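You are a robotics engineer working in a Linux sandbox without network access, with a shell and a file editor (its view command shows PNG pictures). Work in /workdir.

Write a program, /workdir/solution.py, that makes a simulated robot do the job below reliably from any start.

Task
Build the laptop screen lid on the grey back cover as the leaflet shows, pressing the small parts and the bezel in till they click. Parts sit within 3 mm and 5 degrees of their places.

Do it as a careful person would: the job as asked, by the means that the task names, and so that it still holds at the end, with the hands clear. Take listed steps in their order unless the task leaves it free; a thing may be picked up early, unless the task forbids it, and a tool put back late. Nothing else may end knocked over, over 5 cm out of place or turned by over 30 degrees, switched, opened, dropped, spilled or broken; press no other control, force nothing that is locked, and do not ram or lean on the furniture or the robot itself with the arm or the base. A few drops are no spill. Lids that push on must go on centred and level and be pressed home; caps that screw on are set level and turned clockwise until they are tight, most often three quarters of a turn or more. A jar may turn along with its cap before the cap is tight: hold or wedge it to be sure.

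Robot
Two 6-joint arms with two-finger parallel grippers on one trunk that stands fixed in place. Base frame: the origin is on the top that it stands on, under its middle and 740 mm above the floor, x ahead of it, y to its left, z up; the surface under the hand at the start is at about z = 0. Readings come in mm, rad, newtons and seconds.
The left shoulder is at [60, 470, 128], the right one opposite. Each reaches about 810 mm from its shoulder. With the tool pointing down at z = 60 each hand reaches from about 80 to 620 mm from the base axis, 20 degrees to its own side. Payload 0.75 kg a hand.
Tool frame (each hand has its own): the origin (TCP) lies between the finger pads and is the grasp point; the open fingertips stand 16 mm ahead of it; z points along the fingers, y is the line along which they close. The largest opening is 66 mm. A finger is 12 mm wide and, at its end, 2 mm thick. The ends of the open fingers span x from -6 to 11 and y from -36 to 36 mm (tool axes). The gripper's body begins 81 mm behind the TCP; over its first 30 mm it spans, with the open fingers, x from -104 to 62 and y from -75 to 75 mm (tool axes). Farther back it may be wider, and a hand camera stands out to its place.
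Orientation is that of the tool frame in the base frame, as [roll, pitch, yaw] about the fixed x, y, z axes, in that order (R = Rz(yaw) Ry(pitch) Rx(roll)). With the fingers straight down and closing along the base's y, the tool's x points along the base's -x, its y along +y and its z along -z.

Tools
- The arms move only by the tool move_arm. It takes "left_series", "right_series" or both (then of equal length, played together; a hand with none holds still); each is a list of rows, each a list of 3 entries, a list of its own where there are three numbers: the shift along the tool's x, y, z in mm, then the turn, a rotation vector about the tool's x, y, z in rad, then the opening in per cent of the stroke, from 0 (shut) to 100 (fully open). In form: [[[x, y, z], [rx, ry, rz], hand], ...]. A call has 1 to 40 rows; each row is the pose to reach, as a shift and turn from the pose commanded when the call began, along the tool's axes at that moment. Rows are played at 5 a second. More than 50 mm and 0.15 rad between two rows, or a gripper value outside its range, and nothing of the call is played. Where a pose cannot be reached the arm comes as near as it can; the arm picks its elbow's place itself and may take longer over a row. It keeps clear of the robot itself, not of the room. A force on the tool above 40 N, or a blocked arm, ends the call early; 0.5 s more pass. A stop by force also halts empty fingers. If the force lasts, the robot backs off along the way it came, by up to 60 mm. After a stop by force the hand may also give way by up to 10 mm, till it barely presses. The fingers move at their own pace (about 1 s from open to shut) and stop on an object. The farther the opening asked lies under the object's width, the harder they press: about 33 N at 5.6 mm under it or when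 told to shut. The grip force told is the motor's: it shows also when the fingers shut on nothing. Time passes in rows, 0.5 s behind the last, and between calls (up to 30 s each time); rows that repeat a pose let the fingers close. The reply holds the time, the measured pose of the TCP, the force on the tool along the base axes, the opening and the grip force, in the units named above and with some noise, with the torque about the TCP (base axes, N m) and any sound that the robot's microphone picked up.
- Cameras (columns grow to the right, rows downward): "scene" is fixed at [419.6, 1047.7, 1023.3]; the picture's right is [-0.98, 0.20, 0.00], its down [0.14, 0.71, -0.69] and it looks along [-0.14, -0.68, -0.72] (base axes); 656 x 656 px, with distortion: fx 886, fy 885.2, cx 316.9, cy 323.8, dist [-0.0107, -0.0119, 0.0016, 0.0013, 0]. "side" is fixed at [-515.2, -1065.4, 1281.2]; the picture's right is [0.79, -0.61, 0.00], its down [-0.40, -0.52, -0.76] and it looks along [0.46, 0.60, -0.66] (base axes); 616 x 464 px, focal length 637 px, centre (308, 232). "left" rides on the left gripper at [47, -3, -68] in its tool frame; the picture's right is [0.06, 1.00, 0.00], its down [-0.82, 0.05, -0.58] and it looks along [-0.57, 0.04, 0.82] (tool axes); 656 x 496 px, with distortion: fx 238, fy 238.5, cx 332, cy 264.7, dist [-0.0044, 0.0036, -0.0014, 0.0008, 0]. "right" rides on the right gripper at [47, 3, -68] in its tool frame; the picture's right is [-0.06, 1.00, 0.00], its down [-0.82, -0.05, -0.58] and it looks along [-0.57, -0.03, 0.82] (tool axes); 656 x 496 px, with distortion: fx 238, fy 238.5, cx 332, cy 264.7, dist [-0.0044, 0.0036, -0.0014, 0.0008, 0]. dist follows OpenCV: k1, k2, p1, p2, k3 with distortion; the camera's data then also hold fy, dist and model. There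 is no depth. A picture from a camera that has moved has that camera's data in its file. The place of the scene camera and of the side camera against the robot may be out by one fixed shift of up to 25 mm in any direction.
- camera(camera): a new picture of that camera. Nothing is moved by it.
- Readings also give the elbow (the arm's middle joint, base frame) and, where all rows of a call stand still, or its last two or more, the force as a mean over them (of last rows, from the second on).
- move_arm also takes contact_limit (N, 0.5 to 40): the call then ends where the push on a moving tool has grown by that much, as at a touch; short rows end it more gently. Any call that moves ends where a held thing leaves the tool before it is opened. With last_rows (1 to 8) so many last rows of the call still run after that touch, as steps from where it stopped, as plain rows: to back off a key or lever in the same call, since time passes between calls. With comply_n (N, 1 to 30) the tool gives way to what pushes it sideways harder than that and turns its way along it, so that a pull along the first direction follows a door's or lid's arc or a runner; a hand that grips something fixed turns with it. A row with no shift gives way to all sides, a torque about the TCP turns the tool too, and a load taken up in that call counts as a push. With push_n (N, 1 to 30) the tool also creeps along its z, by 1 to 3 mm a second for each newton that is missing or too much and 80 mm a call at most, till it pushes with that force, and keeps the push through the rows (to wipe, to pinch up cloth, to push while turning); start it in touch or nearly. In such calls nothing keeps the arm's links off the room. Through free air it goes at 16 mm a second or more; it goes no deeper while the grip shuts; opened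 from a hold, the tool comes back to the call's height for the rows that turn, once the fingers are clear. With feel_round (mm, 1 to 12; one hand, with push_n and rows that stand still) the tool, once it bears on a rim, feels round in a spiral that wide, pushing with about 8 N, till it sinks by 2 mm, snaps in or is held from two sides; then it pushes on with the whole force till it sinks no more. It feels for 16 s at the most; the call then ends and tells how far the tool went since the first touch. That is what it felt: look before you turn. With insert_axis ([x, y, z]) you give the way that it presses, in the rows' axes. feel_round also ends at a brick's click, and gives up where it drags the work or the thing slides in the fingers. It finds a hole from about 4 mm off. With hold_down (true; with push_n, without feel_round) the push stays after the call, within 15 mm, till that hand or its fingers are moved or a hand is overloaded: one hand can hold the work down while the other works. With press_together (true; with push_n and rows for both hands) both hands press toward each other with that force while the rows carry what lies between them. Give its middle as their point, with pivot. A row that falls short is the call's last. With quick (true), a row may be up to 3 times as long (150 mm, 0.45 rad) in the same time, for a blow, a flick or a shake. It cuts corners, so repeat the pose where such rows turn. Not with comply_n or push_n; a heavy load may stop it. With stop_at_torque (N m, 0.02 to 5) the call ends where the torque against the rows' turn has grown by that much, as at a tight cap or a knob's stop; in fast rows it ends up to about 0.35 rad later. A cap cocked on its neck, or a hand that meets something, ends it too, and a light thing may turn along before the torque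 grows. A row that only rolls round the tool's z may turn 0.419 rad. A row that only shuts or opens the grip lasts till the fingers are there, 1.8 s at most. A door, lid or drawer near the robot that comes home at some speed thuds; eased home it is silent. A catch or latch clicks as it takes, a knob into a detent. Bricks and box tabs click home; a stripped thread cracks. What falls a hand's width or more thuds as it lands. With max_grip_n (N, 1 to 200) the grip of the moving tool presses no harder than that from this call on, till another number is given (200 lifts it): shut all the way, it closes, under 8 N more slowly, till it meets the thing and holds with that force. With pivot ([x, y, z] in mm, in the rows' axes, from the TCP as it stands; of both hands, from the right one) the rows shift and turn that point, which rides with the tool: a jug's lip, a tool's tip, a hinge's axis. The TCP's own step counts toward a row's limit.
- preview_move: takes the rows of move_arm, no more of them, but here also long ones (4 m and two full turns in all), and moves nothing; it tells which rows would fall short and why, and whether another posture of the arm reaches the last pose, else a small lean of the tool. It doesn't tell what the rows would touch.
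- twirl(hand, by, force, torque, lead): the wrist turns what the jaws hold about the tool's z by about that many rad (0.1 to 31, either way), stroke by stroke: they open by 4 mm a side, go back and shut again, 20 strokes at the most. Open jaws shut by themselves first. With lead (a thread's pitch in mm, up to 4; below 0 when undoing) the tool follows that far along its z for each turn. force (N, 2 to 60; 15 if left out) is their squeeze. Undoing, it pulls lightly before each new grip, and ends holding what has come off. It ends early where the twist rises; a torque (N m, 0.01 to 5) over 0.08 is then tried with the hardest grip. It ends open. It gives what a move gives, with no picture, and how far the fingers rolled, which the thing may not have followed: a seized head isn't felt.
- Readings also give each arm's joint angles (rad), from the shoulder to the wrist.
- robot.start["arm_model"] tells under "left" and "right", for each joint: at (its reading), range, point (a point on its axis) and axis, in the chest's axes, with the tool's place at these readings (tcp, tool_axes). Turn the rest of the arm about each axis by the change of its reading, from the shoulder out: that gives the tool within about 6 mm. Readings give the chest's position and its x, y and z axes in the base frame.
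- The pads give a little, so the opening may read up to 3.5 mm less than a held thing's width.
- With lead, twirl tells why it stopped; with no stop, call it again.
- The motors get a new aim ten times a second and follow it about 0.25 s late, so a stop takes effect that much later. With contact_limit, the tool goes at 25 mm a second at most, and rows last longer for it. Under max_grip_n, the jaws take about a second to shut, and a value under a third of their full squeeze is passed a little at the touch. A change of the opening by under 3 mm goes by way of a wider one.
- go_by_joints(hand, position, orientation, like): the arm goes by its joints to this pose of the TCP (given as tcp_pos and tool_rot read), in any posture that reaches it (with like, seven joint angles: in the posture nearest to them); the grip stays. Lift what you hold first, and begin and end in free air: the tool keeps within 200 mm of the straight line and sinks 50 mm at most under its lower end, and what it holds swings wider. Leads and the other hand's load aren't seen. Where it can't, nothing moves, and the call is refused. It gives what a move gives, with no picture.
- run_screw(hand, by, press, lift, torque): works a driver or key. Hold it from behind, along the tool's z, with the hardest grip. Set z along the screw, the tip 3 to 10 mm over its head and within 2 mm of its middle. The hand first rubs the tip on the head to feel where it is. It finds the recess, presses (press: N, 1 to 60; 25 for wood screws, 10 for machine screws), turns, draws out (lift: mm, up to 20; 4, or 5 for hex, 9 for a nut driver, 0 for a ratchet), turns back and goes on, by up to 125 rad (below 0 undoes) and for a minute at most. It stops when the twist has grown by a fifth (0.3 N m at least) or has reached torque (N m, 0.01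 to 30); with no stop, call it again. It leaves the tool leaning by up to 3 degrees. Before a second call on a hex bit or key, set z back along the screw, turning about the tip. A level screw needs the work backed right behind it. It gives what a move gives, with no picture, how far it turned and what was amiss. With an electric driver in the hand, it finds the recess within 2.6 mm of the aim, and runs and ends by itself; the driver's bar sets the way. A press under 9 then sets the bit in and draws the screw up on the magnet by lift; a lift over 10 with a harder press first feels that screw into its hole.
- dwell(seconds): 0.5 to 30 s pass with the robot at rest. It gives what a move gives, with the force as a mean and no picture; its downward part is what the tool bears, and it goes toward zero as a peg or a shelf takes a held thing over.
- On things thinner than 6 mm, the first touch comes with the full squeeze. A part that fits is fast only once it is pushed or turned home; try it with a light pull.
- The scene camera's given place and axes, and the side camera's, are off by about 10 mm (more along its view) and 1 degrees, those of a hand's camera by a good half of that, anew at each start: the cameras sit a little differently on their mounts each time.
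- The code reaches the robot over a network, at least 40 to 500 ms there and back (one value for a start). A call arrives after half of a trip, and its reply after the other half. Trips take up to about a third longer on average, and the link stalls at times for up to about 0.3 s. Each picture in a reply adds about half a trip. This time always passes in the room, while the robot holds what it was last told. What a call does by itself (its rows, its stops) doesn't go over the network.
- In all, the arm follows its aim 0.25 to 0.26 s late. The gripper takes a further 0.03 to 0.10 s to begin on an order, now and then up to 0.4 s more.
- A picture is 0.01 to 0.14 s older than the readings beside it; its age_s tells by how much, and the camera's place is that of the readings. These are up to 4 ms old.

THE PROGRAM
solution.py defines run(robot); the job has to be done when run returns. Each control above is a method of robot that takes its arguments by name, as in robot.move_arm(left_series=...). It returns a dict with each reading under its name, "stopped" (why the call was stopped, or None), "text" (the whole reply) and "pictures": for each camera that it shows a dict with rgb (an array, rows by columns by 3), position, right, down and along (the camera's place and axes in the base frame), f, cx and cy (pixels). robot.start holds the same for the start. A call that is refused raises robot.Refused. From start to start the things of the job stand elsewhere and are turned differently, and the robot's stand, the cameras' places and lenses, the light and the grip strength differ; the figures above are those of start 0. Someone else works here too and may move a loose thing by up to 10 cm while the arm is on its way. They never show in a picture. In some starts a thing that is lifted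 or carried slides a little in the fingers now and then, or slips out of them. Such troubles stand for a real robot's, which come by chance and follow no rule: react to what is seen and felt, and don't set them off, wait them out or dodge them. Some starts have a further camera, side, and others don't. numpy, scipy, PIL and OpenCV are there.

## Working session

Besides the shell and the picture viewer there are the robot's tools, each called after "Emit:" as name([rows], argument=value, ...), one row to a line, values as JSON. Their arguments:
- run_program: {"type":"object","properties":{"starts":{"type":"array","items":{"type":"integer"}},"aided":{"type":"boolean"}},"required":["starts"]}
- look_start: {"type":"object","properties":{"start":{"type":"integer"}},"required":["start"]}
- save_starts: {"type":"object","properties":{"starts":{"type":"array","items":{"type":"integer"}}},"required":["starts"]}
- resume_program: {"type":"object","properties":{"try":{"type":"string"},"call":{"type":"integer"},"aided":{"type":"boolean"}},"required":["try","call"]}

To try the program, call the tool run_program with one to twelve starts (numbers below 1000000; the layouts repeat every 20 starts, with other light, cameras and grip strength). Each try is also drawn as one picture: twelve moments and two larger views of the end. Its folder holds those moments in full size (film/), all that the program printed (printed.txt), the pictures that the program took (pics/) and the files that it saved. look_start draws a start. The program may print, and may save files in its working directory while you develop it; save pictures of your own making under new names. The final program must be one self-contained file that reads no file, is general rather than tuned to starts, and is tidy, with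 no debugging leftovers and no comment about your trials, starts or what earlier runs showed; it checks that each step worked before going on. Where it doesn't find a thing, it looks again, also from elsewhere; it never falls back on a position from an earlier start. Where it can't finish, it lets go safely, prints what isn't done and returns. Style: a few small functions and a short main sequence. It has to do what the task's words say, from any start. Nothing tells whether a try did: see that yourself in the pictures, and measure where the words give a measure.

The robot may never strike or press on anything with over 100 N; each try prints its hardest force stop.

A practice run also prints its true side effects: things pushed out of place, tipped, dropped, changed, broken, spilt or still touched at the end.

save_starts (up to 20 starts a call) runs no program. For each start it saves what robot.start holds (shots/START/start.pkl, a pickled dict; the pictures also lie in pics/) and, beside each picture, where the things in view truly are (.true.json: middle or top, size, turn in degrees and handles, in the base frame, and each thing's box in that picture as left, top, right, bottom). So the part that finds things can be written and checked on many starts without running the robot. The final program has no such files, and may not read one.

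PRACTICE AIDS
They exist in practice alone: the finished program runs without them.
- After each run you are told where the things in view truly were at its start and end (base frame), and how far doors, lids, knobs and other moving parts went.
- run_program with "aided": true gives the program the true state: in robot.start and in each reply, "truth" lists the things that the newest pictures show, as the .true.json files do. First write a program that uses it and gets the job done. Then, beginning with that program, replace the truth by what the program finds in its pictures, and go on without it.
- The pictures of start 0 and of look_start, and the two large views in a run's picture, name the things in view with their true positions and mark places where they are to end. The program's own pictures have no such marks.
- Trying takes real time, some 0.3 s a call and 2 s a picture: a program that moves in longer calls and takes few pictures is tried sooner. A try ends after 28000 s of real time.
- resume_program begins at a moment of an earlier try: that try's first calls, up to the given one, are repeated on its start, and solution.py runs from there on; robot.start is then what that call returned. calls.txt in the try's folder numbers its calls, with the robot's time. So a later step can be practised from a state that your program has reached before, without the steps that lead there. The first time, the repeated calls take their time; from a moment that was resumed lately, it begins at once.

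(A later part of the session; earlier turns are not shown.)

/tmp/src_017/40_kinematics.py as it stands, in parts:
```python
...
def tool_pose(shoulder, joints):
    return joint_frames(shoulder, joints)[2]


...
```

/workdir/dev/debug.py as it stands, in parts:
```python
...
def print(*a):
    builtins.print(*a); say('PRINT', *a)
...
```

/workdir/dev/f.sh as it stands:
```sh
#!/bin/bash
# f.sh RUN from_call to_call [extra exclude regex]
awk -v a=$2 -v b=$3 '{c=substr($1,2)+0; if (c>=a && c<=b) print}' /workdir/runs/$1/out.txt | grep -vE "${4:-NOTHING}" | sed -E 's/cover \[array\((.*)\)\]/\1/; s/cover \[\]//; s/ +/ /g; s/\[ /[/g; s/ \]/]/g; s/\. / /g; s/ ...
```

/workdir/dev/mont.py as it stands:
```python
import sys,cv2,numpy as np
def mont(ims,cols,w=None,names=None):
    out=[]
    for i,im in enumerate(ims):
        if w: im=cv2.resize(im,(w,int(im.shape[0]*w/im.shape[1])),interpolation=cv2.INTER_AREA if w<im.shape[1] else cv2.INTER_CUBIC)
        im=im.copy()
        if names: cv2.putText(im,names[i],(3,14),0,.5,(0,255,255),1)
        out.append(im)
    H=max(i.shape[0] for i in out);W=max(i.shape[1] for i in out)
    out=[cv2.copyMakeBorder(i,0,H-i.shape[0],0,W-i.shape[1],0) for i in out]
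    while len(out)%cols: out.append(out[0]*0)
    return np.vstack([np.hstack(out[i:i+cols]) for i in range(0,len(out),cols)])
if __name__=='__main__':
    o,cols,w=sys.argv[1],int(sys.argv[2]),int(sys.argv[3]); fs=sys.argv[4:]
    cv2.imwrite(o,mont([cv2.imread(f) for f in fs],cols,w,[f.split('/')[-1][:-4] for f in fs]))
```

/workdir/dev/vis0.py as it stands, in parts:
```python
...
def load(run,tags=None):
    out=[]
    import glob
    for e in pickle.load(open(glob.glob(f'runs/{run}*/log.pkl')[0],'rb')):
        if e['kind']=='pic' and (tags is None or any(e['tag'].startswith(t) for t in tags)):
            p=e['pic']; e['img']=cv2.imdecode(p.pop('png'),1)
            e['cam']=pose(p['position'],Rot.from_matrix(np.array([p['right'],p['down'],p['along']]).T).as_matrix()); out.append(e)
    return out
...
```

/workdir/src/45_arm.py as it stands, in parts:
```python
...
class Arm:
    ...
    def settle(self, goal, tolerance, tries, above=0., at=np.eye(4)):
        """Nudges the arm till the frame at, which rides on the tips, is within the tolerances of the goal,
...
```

```bash
cd /workdir && dev/f.sh 024_start117 60 200 "fix|see bezel|travel|TEXT|large|loose|miss" | cut -c1-170 | head -70
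```

```text
[60] see panel 54 0.54/278 [9.5 7.5 4.9 1.2 -0.7 -0.2] [-49.6 316.3 10.6 0.3 1.4 114.3]
[60] see panel 54 0.53/279 [12.9 4.1 5.8 1.1 -0.9 -1.1] [-49.6 316.3 10.6 0.3 1.4 114.3]
[60] see panel 36 0.53/191 [18.3 0.5 9.2 1.5 -1.1 -1.5] [-49.6 316.3 10.6 0.3 1.4 114.3]
[60] see panel 38 0.52/226 [3.9 0 8 2.4 -1.2 -1.7] [-49.6 316.3 10.6 0.3 1.4 114.3]
[60] see panel 40 0.54/30 [9.3 1.5 2.2 0.3 -0.4 -0.4] [-49.6 316.3 10.6 0.3 1.4 114.3]
[60] see panel 50 0.50/265 [4.3 -0.2 3.7 -0.2 -1.6 -1] [-49.6 316.3 10.6 0.3 1.4 114.3]
[60] see leaflet 17 0.73/123 [1 -0.3 -3.2 2.1 0.1 0.3] [191 -0.4 -3.2 3.6 -53.9 -2.6]
[60] see leaflet 11 0.51/58 [1.9 2 1.9 -0.3 -0.4 0.3] [192.9 1.6 -1.3 3.1 -54.3 -1.9]
[60] see leaflet 19 0.59/71 [-1.6 0.1 1.4 -0 -0.2 0.1] [191.3 1.7 0.1 3.1 -54.4 -1.8]
[60] ===== left hinge
[60] == move left hinge left 1.7 grasp [-20.5 0 2.5 0 0 180] from [464.1 187.6 -0.1 -0 0 -88.8] to [223.7 160.1 9 0 0 1.2]
[63] see panel 63 0.55/99 [-1.4 -0.9 4.1 0.9 -0.2 -0.9] [-49.6 316.3 10.6 0.3 1.4 114.3]
[63] see left hinge 63 0.72/162 [-0 0 -0 -0 0 0] [151.3 136.2 -0.2 -0.1 -0 -90.2]
[68] see left hinge 68 0.63/132 [0.1 -0.3 -0 -0 0 -0.1] [151.5 135.9 -0.2 -0.1 -0 -90.3]
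[74] at grasp [-4.8 3.1 -12.6 0.8 1.2 0] bias [0.1 22.2 14.7 1.8 -4.3 -0.5]
[77] PRINT the fingers did not get down beside the left hinge
[78] == move left hinge left 2.7 grasp [-20.5 0 2.5 0 0 0] from [463.9 189.1 -0.2 -0.1 -0 -89.1] to [223.7 160.1 9 0 0 1.2]
[80] see left hinge 80 0.52/106 [0 -0 -0 0 0 0] [151.8 133.3 0.1 -0.1 0.1 -90.3]
[85] see left hinge 85 0.42/86 [-0 -0.6 -0 -0 0 -0] [151.7 132.7 0.1 -0.1 0.1 -90.4]
[91] at grasp [-4.1 -0.2 -12.3 0.5 1.1 -0.2] bias [-5.8 39.6 14 -2.4 -15.6 -5]
[93] PRINT the left arm was stopped: stopped in row 3 (left hand): the force on the tool passed its limit at 41 N 
[95] == move left hinge left 3.3 grasp [-20.5 0 2.5 0 0 180] from [464.3 185.9 0.1 -0.1 0.1 -89.2] to [223.7 160.1 9 0 0 1.2]
[97] see panel 97 0.52/101 [4.9 -2.5 4.7 1.9 1.4 -1.2] [-49.6 316.3 10.6 0.3 1.4 114.3]
[97] see left hinge 97 0.68/153 [-0 0 -0 -0 0 0] [151.8 134.5 -0.3 -0.1 -0 -90.7]
[102] see left hinge 102 0.58/118 [0.1 -0.1 -0 0 0 -0.1] [151.9 134.4 -0.3 -0.1 -0 -90.8]
[108] at grasp [-4.4 3 -12.9 0.4 1 0] bias [0.4 22.2 14 1.7 -9.2 -0.1]
[111] PRINT the fingers did not get down beside the left hinge
[112] == move left hinge left 4.5 grasp [-20.5 0 2.5 0 0 0] from [464.4 187.6 -0.3 -0.1 -0 -89.5] to [223.7 160.1 9 0 0 1.2]
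[114] see left hinge 114 0.38/77 [0.2 -3 -0 0.1 0.1 0.2] [151.9 134.4 -0.3 -0.1 -0 -90.8]
[114] PRINT the left hinge is not where it was seen
[119] see panel 119 0.60/366 [-0.6 7 -7.1 -0.1 2.2 -2] [-49.6 316.3 10.6 0.3 1.4 114.3]
[121] see panel 121 0.81/356 [25.3 5.5 3.2 -0.2 0.9 -3.4] [-24.2 321.3 13.8 1.2 1.2 110.9]
[123] see panel 123 0.06/20 [3.1 4.1 -1.5 -0 2.5 1.7] [-24.2 321.3 13.8 1.2 1.2 110.9]
[125] == move panel left 4.2 grasp [3.5 85.3 7.7 0 10 180] from [284.4 370.7 13.8 1.2 1.2 112.1] to [328.7 610 0 0 0 91.2]
[127] PRINT the panel is not where it was seen
[131] see panel 131 0.83/537 [0.6 1.1 0.4 -0.1 -0.2 0.1] [26.1 183.6 15.1 -0.1 -0.2 -69.9]
[133] see panel 133 0.74/600 [-2.2 -1.5 0.3 0 -0 0.1] [23.9 182.2 15.4 -0.1 -0.2 -69.7]
[137] see panel 137 0.74/95 [1.2 2 -0.1 0 -0.3 -0.1] [25.1 184.1 15.4 0.1 -0.2 -69.8]
[137] == move panel left 4.6 grasp [3 85.3 7 0 0 0] from [336.6 234.6 15.4 0.1 -0.2 -68.6] to [288.7 610 0 0 0 -118.8]
[139] see panel 139 0.85/414 [-0.1 -3 0.3 -0.3 0.1 -0.1] [24.9 181.2 15.6 -0.1 -0.5 -69.9]
[139] see panel 139 0.85/417 [0 0 -0 -0 -0 -0] [24.9 181.2 15.6 -0.1 -0.6 -69.9]
[144] see panel 144 0.23/49 [3 4.3 0.1 0 -0.1 -0.4] [24.9 181.2 15.6 -0.1 -0.6 -69.9]
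[144] PRINT the panel is no longer between the fingers
[149] see panel 149 0.88/600 [-2.1 0.5 0.6 0.2 0.3 0.4] [25.4 185.5 15.6 -0.1 -0.7 -73.7]
[151] see panel 151 0.81/593 [-0.4 -0.5 -0.9 -0.3 -0.2 0.2] [25 185 14.7 -0 -1 -73.5]
[155] see panel 155 0.76/98 [3 0.1 1 -0.1 -0.4 -0.1] [28 185 15.7 0.3 -1.2 -73.6]
[155] == move panel left 6.2 grasp [3 85.3 7 0 0 0] from [339.4 235.6 15.7 0.3 -1.2 -72.4] to [222 650 0 0 0 -118.8]
[157] see panel 157 0.83/348 [-0.9 -1.4 -0.1 0.3 0.4 -0.3] [27.1 183.7 15.6 0 -0.8 -73.9]
[157] see panel 157 0.84/350 [-0 -0 0 0.1 0.1 -0] [27 183.7 15.6 -0 -0.7 -73.9]
[162] see panel 162 0.57/123 [3.6 2.7 0.2 0.1 0.9 -2.3] [30.7 186.3 15.8 -0.8 -0.4 -76.2]
[168] at grasp [1.1 0.7 3.3 -0 -0.2 0] bias [-0.4 3.4 4.4 -1.5 -0.1 0.9]
[171] width 1.3
[173] see panel 173 0.58/109 [-0.3 0.6 -1.8 -3.1 -1.2 0] [26.9 186.9 39 -0.8 -3.2 -76.4]
[173] see panel 173 0.81/229 [0.9 -2.9 -3.8 -3.3 -1.9 -0.1] [28 183.3 37 -0.1 -3.6 -76.5]
[173] SLID 0.58 0.81 [3.1 0.2 -3.8 1 -3.6 -0.2]
[173] TRUE panel [27 185 30 0 0 -77] tilt 4 [30.0, 64.0] est-true [1 -1.7 7] 
[176] press 0 [-3.3 -3.1 1.6 -0.9 1.2 0.3] [-2.9, -1.1, 6.0] 1.3
[177] press 2 [-3.4 -3.2 1.6 -0.9 1.2 0.3] [-3.1, -2.0, 9.9] 1.3
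[181] see panel 181 0.85/431 [0.1 0.6 -0.6 1.1 -0.9 -0] [-83.8 599.3 1 -0.3 0.1 -119.7]
[185] see panel 185 0.84/259 [-6.8 0.8 -0.7 -0.3 0.2 0.4] [-90.6 600.3 0.3 -0.4 -0.3 -119.3]
[187] == move left hinge left 19.4 grasp [-20.5 0 2.5 0 0 180] from [402 311.5 0.1 0 0 -64.7] to [223.7 160.1 9 0 0 1.2]
[189] see panel 189 0.76/399 [1.6 3.5 0.6 -0 -0.1 -0.3] [-88.9 603.8 0.9 -0.3 -0.3 -119.7]
[189] see left hinge 189 0.01/2 [0.5 1.5 0 0 -0 -0.6] [92.1 259.6 0.1 0 0 -65.9]
[189] PRINT the left hinge is not where it was seen
[193] see panel 193 0.86/309 [0.2 -3 0.5 0.1 -0 0.1] [-88.7 600.8 1.5 -0.3 -0.2 -119.6]
[195] == move left hinge left 19.4 grasp [-21.5 0 3.9 0 20 0] from [473.5 234.7 -0 -0 0 -158.5] to [223.7 160.1 9 0 0 1.2]
[197] see left hinge 197 0.13/19 [-9.6 -4.2 -0 0 -0 -2.4] [162 181.3 -0 -0 0 -159.7]
[197] PRINT the left hinge is not where it was seen
[199] == move left hinge left 7.0 grasp [-20.5 0 2.5 0 0 180] from [462.2 186.9 -0.1 0 0 -88.6] to [223.7 160.1 9 0 0 1.2]
```

```bash
cd /workdir && cat dev/v.py; python3 dev/v.py 024_start89 2 1 - 511 516 545 550; grep "large panel" runs/024_start117/out.txt | head -12 | sed -E 's/ +/ /g'; dev/f.sh 024_start89 580 700 "fix|see panel|see bezel|travel|TEXT|loose|miss" | cut -c1-150 | head -16
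```

```text
"usage: v.py run cols scale crop(x0,y0,x1,y1|-) n n ... (negative n: no overlay)"
from S import *
run,cols,k,crop=sys.argv[1],int(sys.argv[2]),float(sys.argv[3]),sys.argv[4];F=fits(run);ims=[];names=[]
for n in map(int,sys.argv[5:]):
    im=bright(cv2.resize(picture(run,abs(n))['rgb'],None,fx=k,fy=k,interpolation=cv2.INTER_CUBIC));es=[e for e in F if e['n']==n]
    for e in es:
        b=bodies_of(e)
        if b: im=overlay(view_of(run,e),b,sum([bodies_of(o) for o in es if o['label']!=e['label']],[]),k,im,(0,255,255) if e['label']=='fix' else (0,255,0))
    if crop!='-': c=[int(int(a)*k) for a in crop.split(',')];im=im[c[1]:c[3],c[0]:c[2]]
    ims.append(im);names.append(f'{abs(n)} '+','.join(e['label'] for e in es))
wr('v',mont(ims,cols,None,names))
[21 34s] large panel 11 0.53 412 [328.1 224.5 13.4 -3. 0.6 116.2]
[21 34s] large panel 11 0.82 676 [325.5 231.2 14.9 1.8 -0.6 -64.7]
[21 34s] large panel 11 0.87 571 [264.4 366.9 15.5 -1.3 -3. 115.4]
[21 34s] large panel 11 0.24 89 [263.7 376.1 16.1 0.5 2.8 -65.6]
[21 34s] large panel 21 0.6 458 [281.1 37.6 7.9 -1.6 -2.3 1.3]
[21 34s] large panel 21 0.25 204 [ 286.2 37.1 4.4 -0.9 -5.2 -177.4]
[21 34s] large panel 19 0.38 259 [ 351.2 47.7 13.1 0.9 -2.4 -179.2]
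[21 34s] large panel 19 0.26 188 [349. 42.7 6.2 -2.6 1.6 2.1]
[21 34s] large panel 19 0.37 258 [ 349.7 89.5 12.2 -1.1 -0.7 -178.9]
[21 34s] large panel 19 0.28 187 [347.1 79.7 5.9 3.9 -0.6 -0.2]
[21 34s] large panel 11 0.53 411 [328.2 223.4 11.9 -2.5 0.7 116.3]
[21 34s] large panel 11 0.83 678 [325.8 230.2 13.4 1.1 -0.7 -64.6]
[580] PRINT the right arm was stopped: stopped in row 3 (right hand): the force on the tool passed its limit at 40 N 
[658] == move bumper right 15.0 grasp [-0 -1.6 5.8 0 30 90] from [428.5 -304.8 -0 -0 -0 24] to [448.9 -131 14 0 0 177.1]
[660] see bumper 660 0.91/28 [-0 -0 -0 0 -0 0.9] [77.1 -299.4 -0.1 0 -0 28.6]
[665] see bumper 665 0.74/32 [-0 0.3 -0 0 -0 0.6] [77 -299.1 -0.1 0 -0.1 29.2]
[667] at grasp [0.2 0.3 -0 0.1 0 0.3] bias [-1.5 1.4 1.2 -0.9 -1.6 -1.7]
[668] width 5.9
[670] see bumper 670 0.89/6 [0.2 -0.4 0.2 0 0 0] [75.5 -299.5 27.2 0.3 0.3 28.9]
[670] TRUE bumper [77 -300 28 0 0 29] tilt 1 [28.0, 35.0] est-true [-1.5 0.5 -0.8] 
[672] see bumper 672 0.89/6 [-0 -0 -0 0 0 -0] [92.6 -125 38.4 0.8 0.7 -180]
[672] TRUE bumper [92 -126 38 0 0 180] tilt 0 [38.0, 46.0] est-true [0.6 1 0.4] 
[679] TRUE bumper [91 -127 23 0 0 180] tilt 1 [23.0, 31.0] est-true [-0.4 1 1.5] 
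[680] press 0 [-0.5 -0.2 2.9 -0.6 0.7 0.1] [-2.6, -1.2, 4.4] 5.9
[680] TOUCH bumper [-0.5 -0.2 2.9 -0.6 0.7 0.1]
[681] press 3 [0.6 0.7 2.7 -0.4 0.8 0.2] [-3.5, -2.6, 10.8] 5.9
[686] see bumper 686 0.81/26 [-0.2 0.4 0.2 0.1 1 -0.1] [90 -126 14.7 0 0 180]
[686] SITS bumper 0.78 [0 0 0.7 0 0 0]
```

View /workdir/view/v.png

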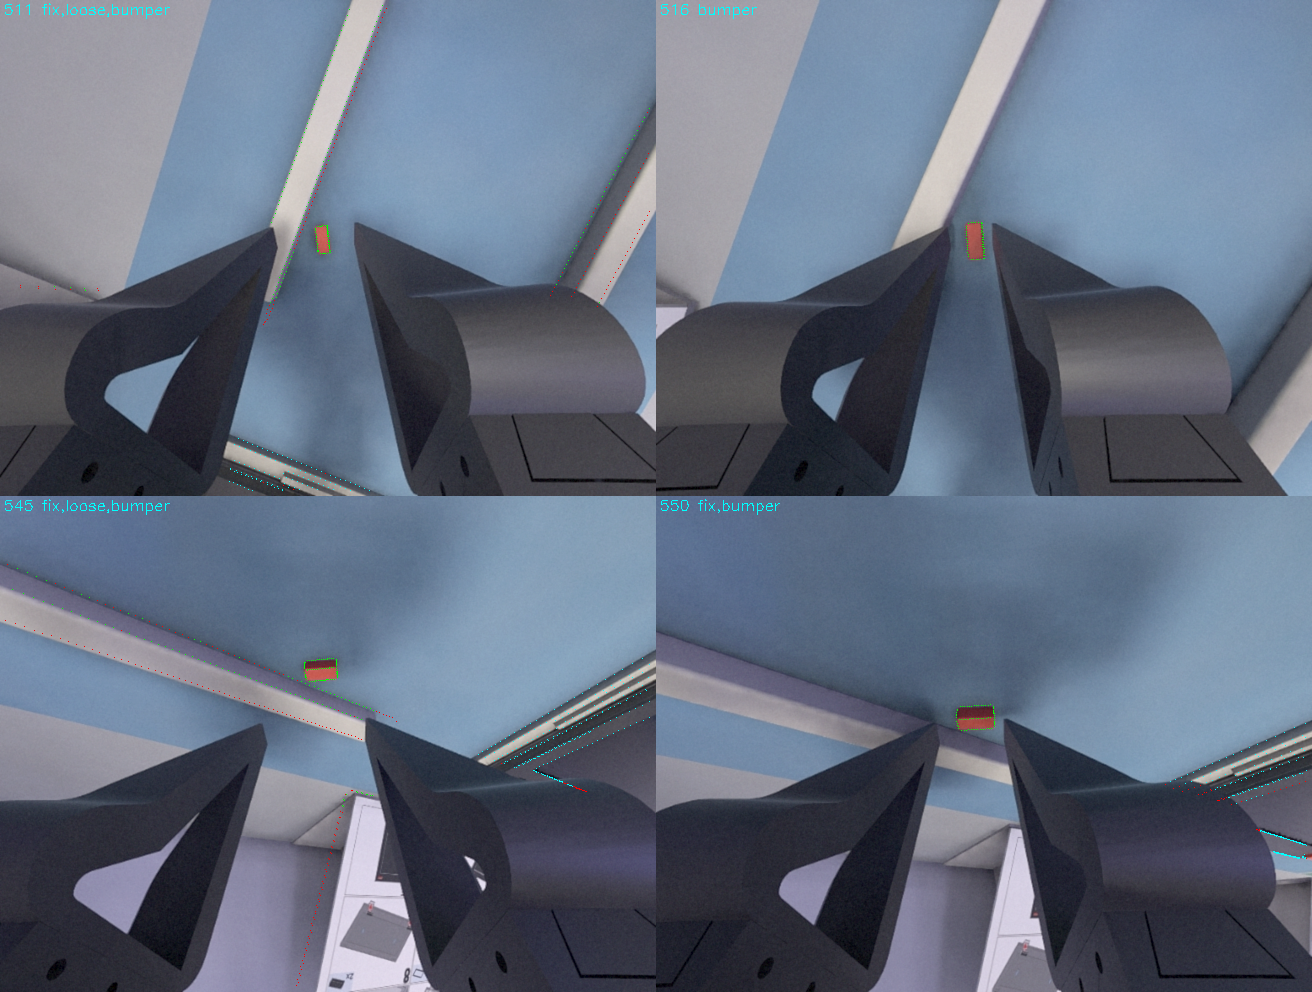

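```bash
cd /workdir && cat src/40_kinematics.py | head -60; python3 - <<'E'
import sys; sys.path.insert(0,'dev')
from S import *
L=pickle.load(open('runs/024_start89/settle.pkl','rb'))
sh=np.array([60,-470,128.])
for s,w,st,j,b in L[-62:-22]:
    if s=='right': print((w*57.3).round(0),(st*1e3).round(0),((w-j)*1e3).round(0),(b*1e3).round(0), tool_pose(sh,j)[:3,3].round(0))
E
sed -n 548,556p runs/024_start89/calls.txt
```

```text
# ---------------------------------------------------------------- the arm's build and its calibration

SIDES = {'left': 1, 'right': -1}
UPPER_ARM, ELBOW_OFFSET, FOREARM, HAND = np.hypot(59.55, 300), np.arctan2(59.55, 300), 300., 199.75
REACH = 600.6  # of the wrist, from the shoulder
LOWEST = np.array([-2.9, -1.7, .47, -1.5, .25, -2.97])
HIGHEST = np.array([2.9, 1.17, 2.95, 1.5, 2.14, 2.97])
# The tips' frame in the tool's: between the fingertips, z up the fingers, the camera on the side of -x.
TIPS = pose((2, 0, 16), np.diag([-1., 1., -1.]))
WRIST = carry(inv(TIPS), (0, 0, -HAND))
# Straight edges in a finger's outline, and convex pieces that cover it (tool frame, y from its pad).
FINGER_EDGES = np.array([[(15.9, 21.5, -29.4), (7.1, .9, 16.5)], [(7.1, -.2, 16.5), (-3.05, -.2, 16.4)],
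                         [(-3.05, -.2, 16.4), (-27.4, 6.5, -49.8)], [(6.75, 4.95, -33.5), (8.7, 5.9, -43.5)],
                         [(11.2, 6.1, -45.5), (16.8, 6.7, -51.4)], [(9.9, 7.15, -54.85), (16.5, 7.15, -54.8)]])
FINGER_PIECES = [
    [(7.6, -.4, 16.7), (7.6, 1.4, 16.7), (-3.6, -.4, 16.7), (19.5, 28, -44), (19, 5, -44), (-30, 6, -56), (-30, 28, -56)],
    [(x, y, z) for y in (6, 22.5) for x, z in ((18, -39), (25, -48), (27.5, -53), (26, -59), (20, -62), (-25, -62))],
    [(x, y, z) for y in (5, 22.5) for x in (21, -25) for z in (-58, -72)]]


def joint_frames(shoulder, joints):
    """The axes of the six joints, a point on each, and the pose of the tool."""
    waist = rot_z(joints[0])
    forearm = waist @ rot_y(joints[1] + joints[2])
    wrist = forearm @ rot_z(joints[3])
    hand = wrist @ rot_y(joints[4]) @ rot_z(joints[5])
    elbow_at = shoulder + UPPER_ARM * (waist @ rot_y(joints[1] + ELBOW_OFFSET))[:, 2]
    wrist_at = elbow_at + FOREARM * forearm[:, 2]
    axes = np.array([UP, waist[:, 1], waist[:, 1], forearm[:, 2], wrist[:, 1], hand[:, 2]])
    return axes, np.array([shoulder, shoulder, elbow_at] + [wrist_at] * 3), pose(wrist_at + HAND * hand[:, 2], hand)


def tool_pose(shoulder, joints):
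    return joint_frames(shoulder, joints)[2]


def joint_angles(shoulder, tool):
    """The joint angles for a pose of the tool; beyond its reach the arm is stretched toward it, at its height."""
    wrist = tool[:3, 3] - HAND * tool[:3, 2] - shoulder
    height = np.clip(wrist[2], -REACH, REACH)
    out = np.clip(norm(wrist[:2]), 10, np.sqrt(REACH ** 2 - height ** 2))
    waist, slope, far = np.arctan2(wrist[1], wrist[0]), np.arctan2(out, height), np.hypot(out, height)
    upper = slope - np.arccos((UPPER_ARM ** 2 + far ** 2 - FOREARM ** 2) / (2 * UPPER_ARM * far)) - ELBOW_OFFSET
    fore = slope + np.arccos((FOREARM ** 2 + far ** 2 - UPPER_ARM ** 2) / (2 * FOREARM * far))
    hand = rot_y(-fore) @ rot_z(-waist) @ tool[:3, :3]
    return np.array([waist, upper, fore - upper, np.arctan2(hand[1, 2], hand[0, 2]),
                     np.arccos(np.clip(hand[2, 2], -1, 1)), np.arctan2(hand[2, 1], -hand[2, 0])])


def joint_effects(shoulder, joints, point):
    """How a point that rides on the hand shifts, and the hand turns, with each joint (6 x 6)."""
    axes, places, _ = joint_frames(shoulder, joints)
    return np.vstack([np.cross(axes, point - places).T, axes.T])


def finger_edges(opening, motion):
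    ends = np.vstack([((FINGER_EDGES + [0, opening / 2, 0]) * [1, s, 1])[:, ::s] for s in BOTH])
    spans = ends[:, 1] - ends[:, 0]
    points = (ends[:, :1] + np.linspace(.1, .9, 16)[:, None] * spans[:, None]).reshape(-1, 3)
    return Edges(carry(motion, points), np.repeat(spans / 20, 16, 0) @ motion[:3, :3].T, -np.ones(points.shape),
[ 39.  26. 102. -33.  63. -55.] [ 0. 14.  0.  2. -4. -2.] [ 0. 14. -0.  2. -4. -0.] [-0. -3.  1.  0.  0.  0.] [ 436. -287.   24.]
[ 39.  26. 102. -33.  63. -55.] [ 0. 14.  0.  2. -4.  0.] [-1. 12.  1.  3. -7. -2.] [-0. -0.  1.  0. -0.  0.] [ 436. -288.   24.]
[ 40.  25. 103. -34.  61. -55.] [  0.   0.  21.  -7. -32.   6.] [ -1.   7.   8.   2. -14.  -1.] [-1.  2.  1.  1. -2. -0.] [ 436. -288.   23.]
[ 40.  25. 102. -34.  62. -56.] [  0.  13.   0.   4.  -3. -17.] [-1. 11.  2.  5. -8. -1.] [-1.  4.  2.  1. -5. -0.] [ 436. -288.   23.]
[ 40.  25. 102. -34.  62. -56.] [ 0. 13.  0.  4. -4.  0.] [-1. 11.  1.  5. -7. -4.] [-1.  6.  3.  2. -6. -1.] [ 436. -288.   23.]
[ 40.  25. 103. -34.  61. -55.] [ -2.   0.  18.   0. -29.   0.] [ -2.   8.   5.   6. -11.  -3.] [-1.  8.  3.  3. -7. -1.] [ 436. -288.   23.]
[ 40.  25. 103. -34.  61. -55.] [ 0. 12.  0.  5. -3.  0.] [-0. 11.  2.  4. -6. -3.] [-1.  9.  4.  4. -9. -2.] [ 436. -288.   23.]
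[ 40.  25. 103. -34.  61. -55.] [ 0. 12.  0.  4. -3. -4.] [ 1. 12.  0.  3. -3.  0.] [ -1.  11.   4.   5. -10.  -2.] [ 436. -288.   23.]
[ 40.  25. 103. -34.  61. -55.] [ 0. 12.  0.  4. -3. -1.] [-0. 13. -1.  5. -2. -4.] [ -1.  13.   4.   5. -10.  -2.] [ 436. -288.   23.]
[ 40.  25. 103. -34.  61. -55.] [ 0. 12.  0.  4. -3. -3.] [-0. 11.  1.  5. -4.  1.] [ -1.  14.   4.   6. -10.  -3.] [ 436. -288.   23.]
[ 40.  25. 103. -34.  61. -55.] [ 0. 12.  0.  5. -2.  1.] [-1.  9.  4.  3. -9. -2.] [ -1.  16.   4.   7. -10.  -3.] [ 436. -288.   23.]
[ 39.  25. 102. -34.  62. -56.] [ -4.  10.   0.  13.  -7. -11.] [ -2.   8.   5.   6. -10.  -1.] [ -1.  17.   4.   7. -12.  -3.] [ 436. -287.   23.]
[ 39.  25. 102. -34.  62. -55.] [-4. -4.  0. -8.  2.  6.] [ -3.  -4.  -0. -10.   3.  -1.] [ -2.  18.   5.   8. -13.  -3.] [ 433. -286.   15.]
[ 40.  26. 102. -34.  62. -55.] [  0.   0.  -3. -16.  10.   6.] [-3. -2. -3. -9.  7. -0.] [ -2.  16.   5.   6. -12.  -3.] [ 433. -286.   15.]
[ 39.  25. 102. -33.  62. -56.] [-7. -7.  0.  0.  0. -9.] [-6. -6.  1. -1.  1. -2.] [ -3.  15.   4.   3. -10.  -3.] [ 434. -286.   15.]
[ 40.  25. 103. -35.  61. -56.] [  0. -11.  14. -21. -13.  -2.] [-1. -3. -0. -9.  7.  2.] [-4. 13.  4.  3. -9. -3.] [ 434. -285.   15.]
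[ 40.  25. 103. -34.  61. -56.] [-4.  0. -8.  0. 13. -7.] [ 1. -5.  1. -7.  2.  8.] [-4. 12.  4.  1. -7. -2.] [ 435. -287.   15.]
[ 40.  25. 102. -34.  62. -56.] [ 0. -4.  0. -4.  3.  5.] [ 0. -5.  1. -5.  3.  2.] [-3. 10.  4. -0. -6. -1.] [ 435. -287.   15.]
[ 40.  25. 102. -34.  62. -56.] [ 0. -4.  0. -4.  4.  2.] [-0. -4. -0. -3.  3.  0.] [-3.  9.  4. -1. -6. -0.] [ 435. -287.   15.]
[ 40.  25. 102. -34.  62. -56.] [ 0. -4.  0. -4.  3.  0.] [-0. -4. -0. -2.  2. -1.] [-3.  7.  3. -2. -5. -0.] [ 435. -287.   16.]
[ 40.  25. 102. -34.  62. -56.] [ 0. -4.  0. -3.  2.  0.] [ 1. -3. -1. -4.  4.  2.] [-3.  6.  3. -2. -4. -0.] [ 435. -287.   16.]
[ 40.  25. 102. -34.  61. -56.] [ 0. -4.  0. -3.  2.  1.] [-0. -4. -0. -1.  2. -1.] [-3.  5.  3. -3. -3. -0.] [ 435. -287.   16.]
[ 40.  25. 102. -34.  61. -56.] [ 0. -4.  0. -2.  3.  0.] [ 0. -4.  1. -2.  1. -2.] [-3.  4.  3. -3. -2. -0.] [ 435. -287.   16.]
[ 40.  25. 102. -34.  62. -56.] [ 0. -4.  0.  0.  2. -3.] [ 0. -4. -0.  0.  2. -3.] [-3.  3.  3. -3. -2. -1.] [ 435. -287.   16.]
[ 23.  12. 119.   7.  28.  -9.] [  0.  21.   0.  24. -20. -22.] [  4.  21.  -1.   8. -18.  -3.] [-2.  2.  2. -3. -2. -1.] [ 440. -301.   30.]
[ 23.  12. 119.   6.  28.  -8.] [  8.  20.   0.  -6. -21.  13.] [  7.  20.  -0.  -3. -20.   4.] [-1.  5.  2. -1. -5. -2.] [ 440. -301.   30.]
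[ 23.  12. 119.   6.  28.  -8.] [  6.  20.   0.   0. -20.   0.] [  5.  20.  -1.   5. -17.  -5.] [-0.  8.  2. -2. -7. -1.] [ 440. -301.   29.]
[ 23.  12. 119.   6.  28.  -8.] [  6.  19.   0.   0. -15.  -2.] [  7.  20.  -1.  -1. -13.   6.] [  1.  10.   2.  -1. -10.  -2.] [ 440. -301.   29.]
[ 29.  21. 103. -12.  56. 102.] [ 0. 10.  0. -4. -3.  2.] [-1.  9.  1. -1. -3. -1.] [0. 0. 0. 0. 0. 0.] [ 441. -297.   25.]
[ 29.  21. 103. -12.  56. 102.] [ 0. 10.  0. -4. -2.  2.] [-3.  8. -1.  1. -4. -3.] [-0.  2.  0. -0. -1. -0.] [ 440. -297.   25.]
[ 29.  21. 103. -12.  56. 102.] [-4.  7.  0.  5. -5. -7.] [-2.  6.  1. -3. -6. -1.] [-1.  3. -0. -0. -1. -1.] [ 440. -297.   24.]
[ 29.  21. 103. -12.  56. 103.] [ 0.  7.  0. -5. -4. 12.] [-2.  6.  1. -1. -4.  1.] [-1.  4.  0. -1. -2. -1.] [ 440. -297.   24.]
[ 29.  21. 103. -12.  56. 103.] [ 0.  7.  0. -5. -3.  5.] [-1.  7. -0. -4. -3.  5.] [-1.  5.  0. -1. -3. -1.] [ 441. -297.   24.]
[ 29.  21. 103. -12.  56. 103.] [ 0.  7.  0. -5. -2.  7.] [-2.  5.  2. -2. -5. -4.] [-1.  7.  0. -2. -4.  0.] [ 441. -296.   24.]
548 964.6 s move_arm
549 965.7 s move_arm
550 965.8 s camera
551 967.3 s move_arm
552 968.5 s move_arm
553 970.7 s move_arm
554 971.5 s go_by_joints
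555 975.7 s move_arm
556 975.7 s camera
```

```bash
cd /workdir && sed -n '/^class Thing/,$p' src/30_fit.py; python3 - <<'E'
import pickle,glob,numpy as np
np.set_printoptions(suppress=True,precision=1)
B=np.array([e[4] for f in glob.glob('runs/02[24]_*/settle.pkl') for e in pickle.load(open(f,'rb'))])*1e3
print(len(B)); print(np.percentile(B,[.5,5,50,95,99.5],axis=0))
E
```

```text
class Thing:
    """A thing's pose, the covariance of that pose and how clearly it was recognised. It serves as a body."""

    def __init__(self, kind, frame, spread=spread_of(3, 1, .01, .05), clarity=1.):
        self.kind, self.shape, self.pose, self.spread, self.clarity = kind, SHAPES[kind], frame, spread, clarity

    def __iter__(self):
        return iter((self.shape, self.pose))

    @property
    def place(self):
        return self.pose[:3, 3]

    def points(self, count=40):
        return carry(self.pose, self.shape.points[::max(len(self.shape.points) // count, 1)])

    def footprint(self):
        """Points all over the ground that it covers."""
        grid = np.mgrid[-160:160:8, -160:160:8, 0:1].reshape(3, -1).T
        return carry(self.pose, grid[self.shape.distances(grid, 2) < 4])

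    def gaps(self, points):
        """How far the points lie from it, as seen from above."""
        return self.shape.distances(carry(inv(self.pose), points), 2)

    def spans(self, points, margin):
        """Whether the points lie within its outer bounds, as seen from above."""
        points = carry(inv(self.pose), points)
        return ((points > self.shape.low.min(0) - margin) & (points < self.shape.high.max(0) + margin))[:, :2].all(1)

    def loosen(self, spread, pivot):
        """Allows for a further motion about the pivot with that covariance."""
        effect = np.eye(6)
        effect[:3, 3:] = np.cross(np.eye(3), pivot - self.place)
        self.spread = self.spread + effect @ spread @ effect.T

    def measure(self, view, others, tries=2, reaches=(12, 6, 3), least=.4):
        """Fits it to the view, and takes the new pose if the fit scores at least that much."""
        fit = fit_bodies(view, [self], [body for body in others if body is not self], self.place, self.spread, tries, reaches)
        #> before = self.pose
        if fit.score >= least:
            self.pose, self.spread = fit.motion @ self.pose, fit.spread
        #> if least: note_measure(self, view, fit, before)
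        return fit
2716
[[ -3.8  -6.4  -5.1  -3.2 -10.   -4. ]
 [ -1.2  -3.2  -2.1  -2.   -4.2  -2.2]
 [  0.   -0.4   0.6   0.   -0.3  -0. ]
 [  0.6   2.7   4.5   1.8   2.2   1.7]
 [  1.4  24.3  14.4   3.3   4.1   3. ]]
```

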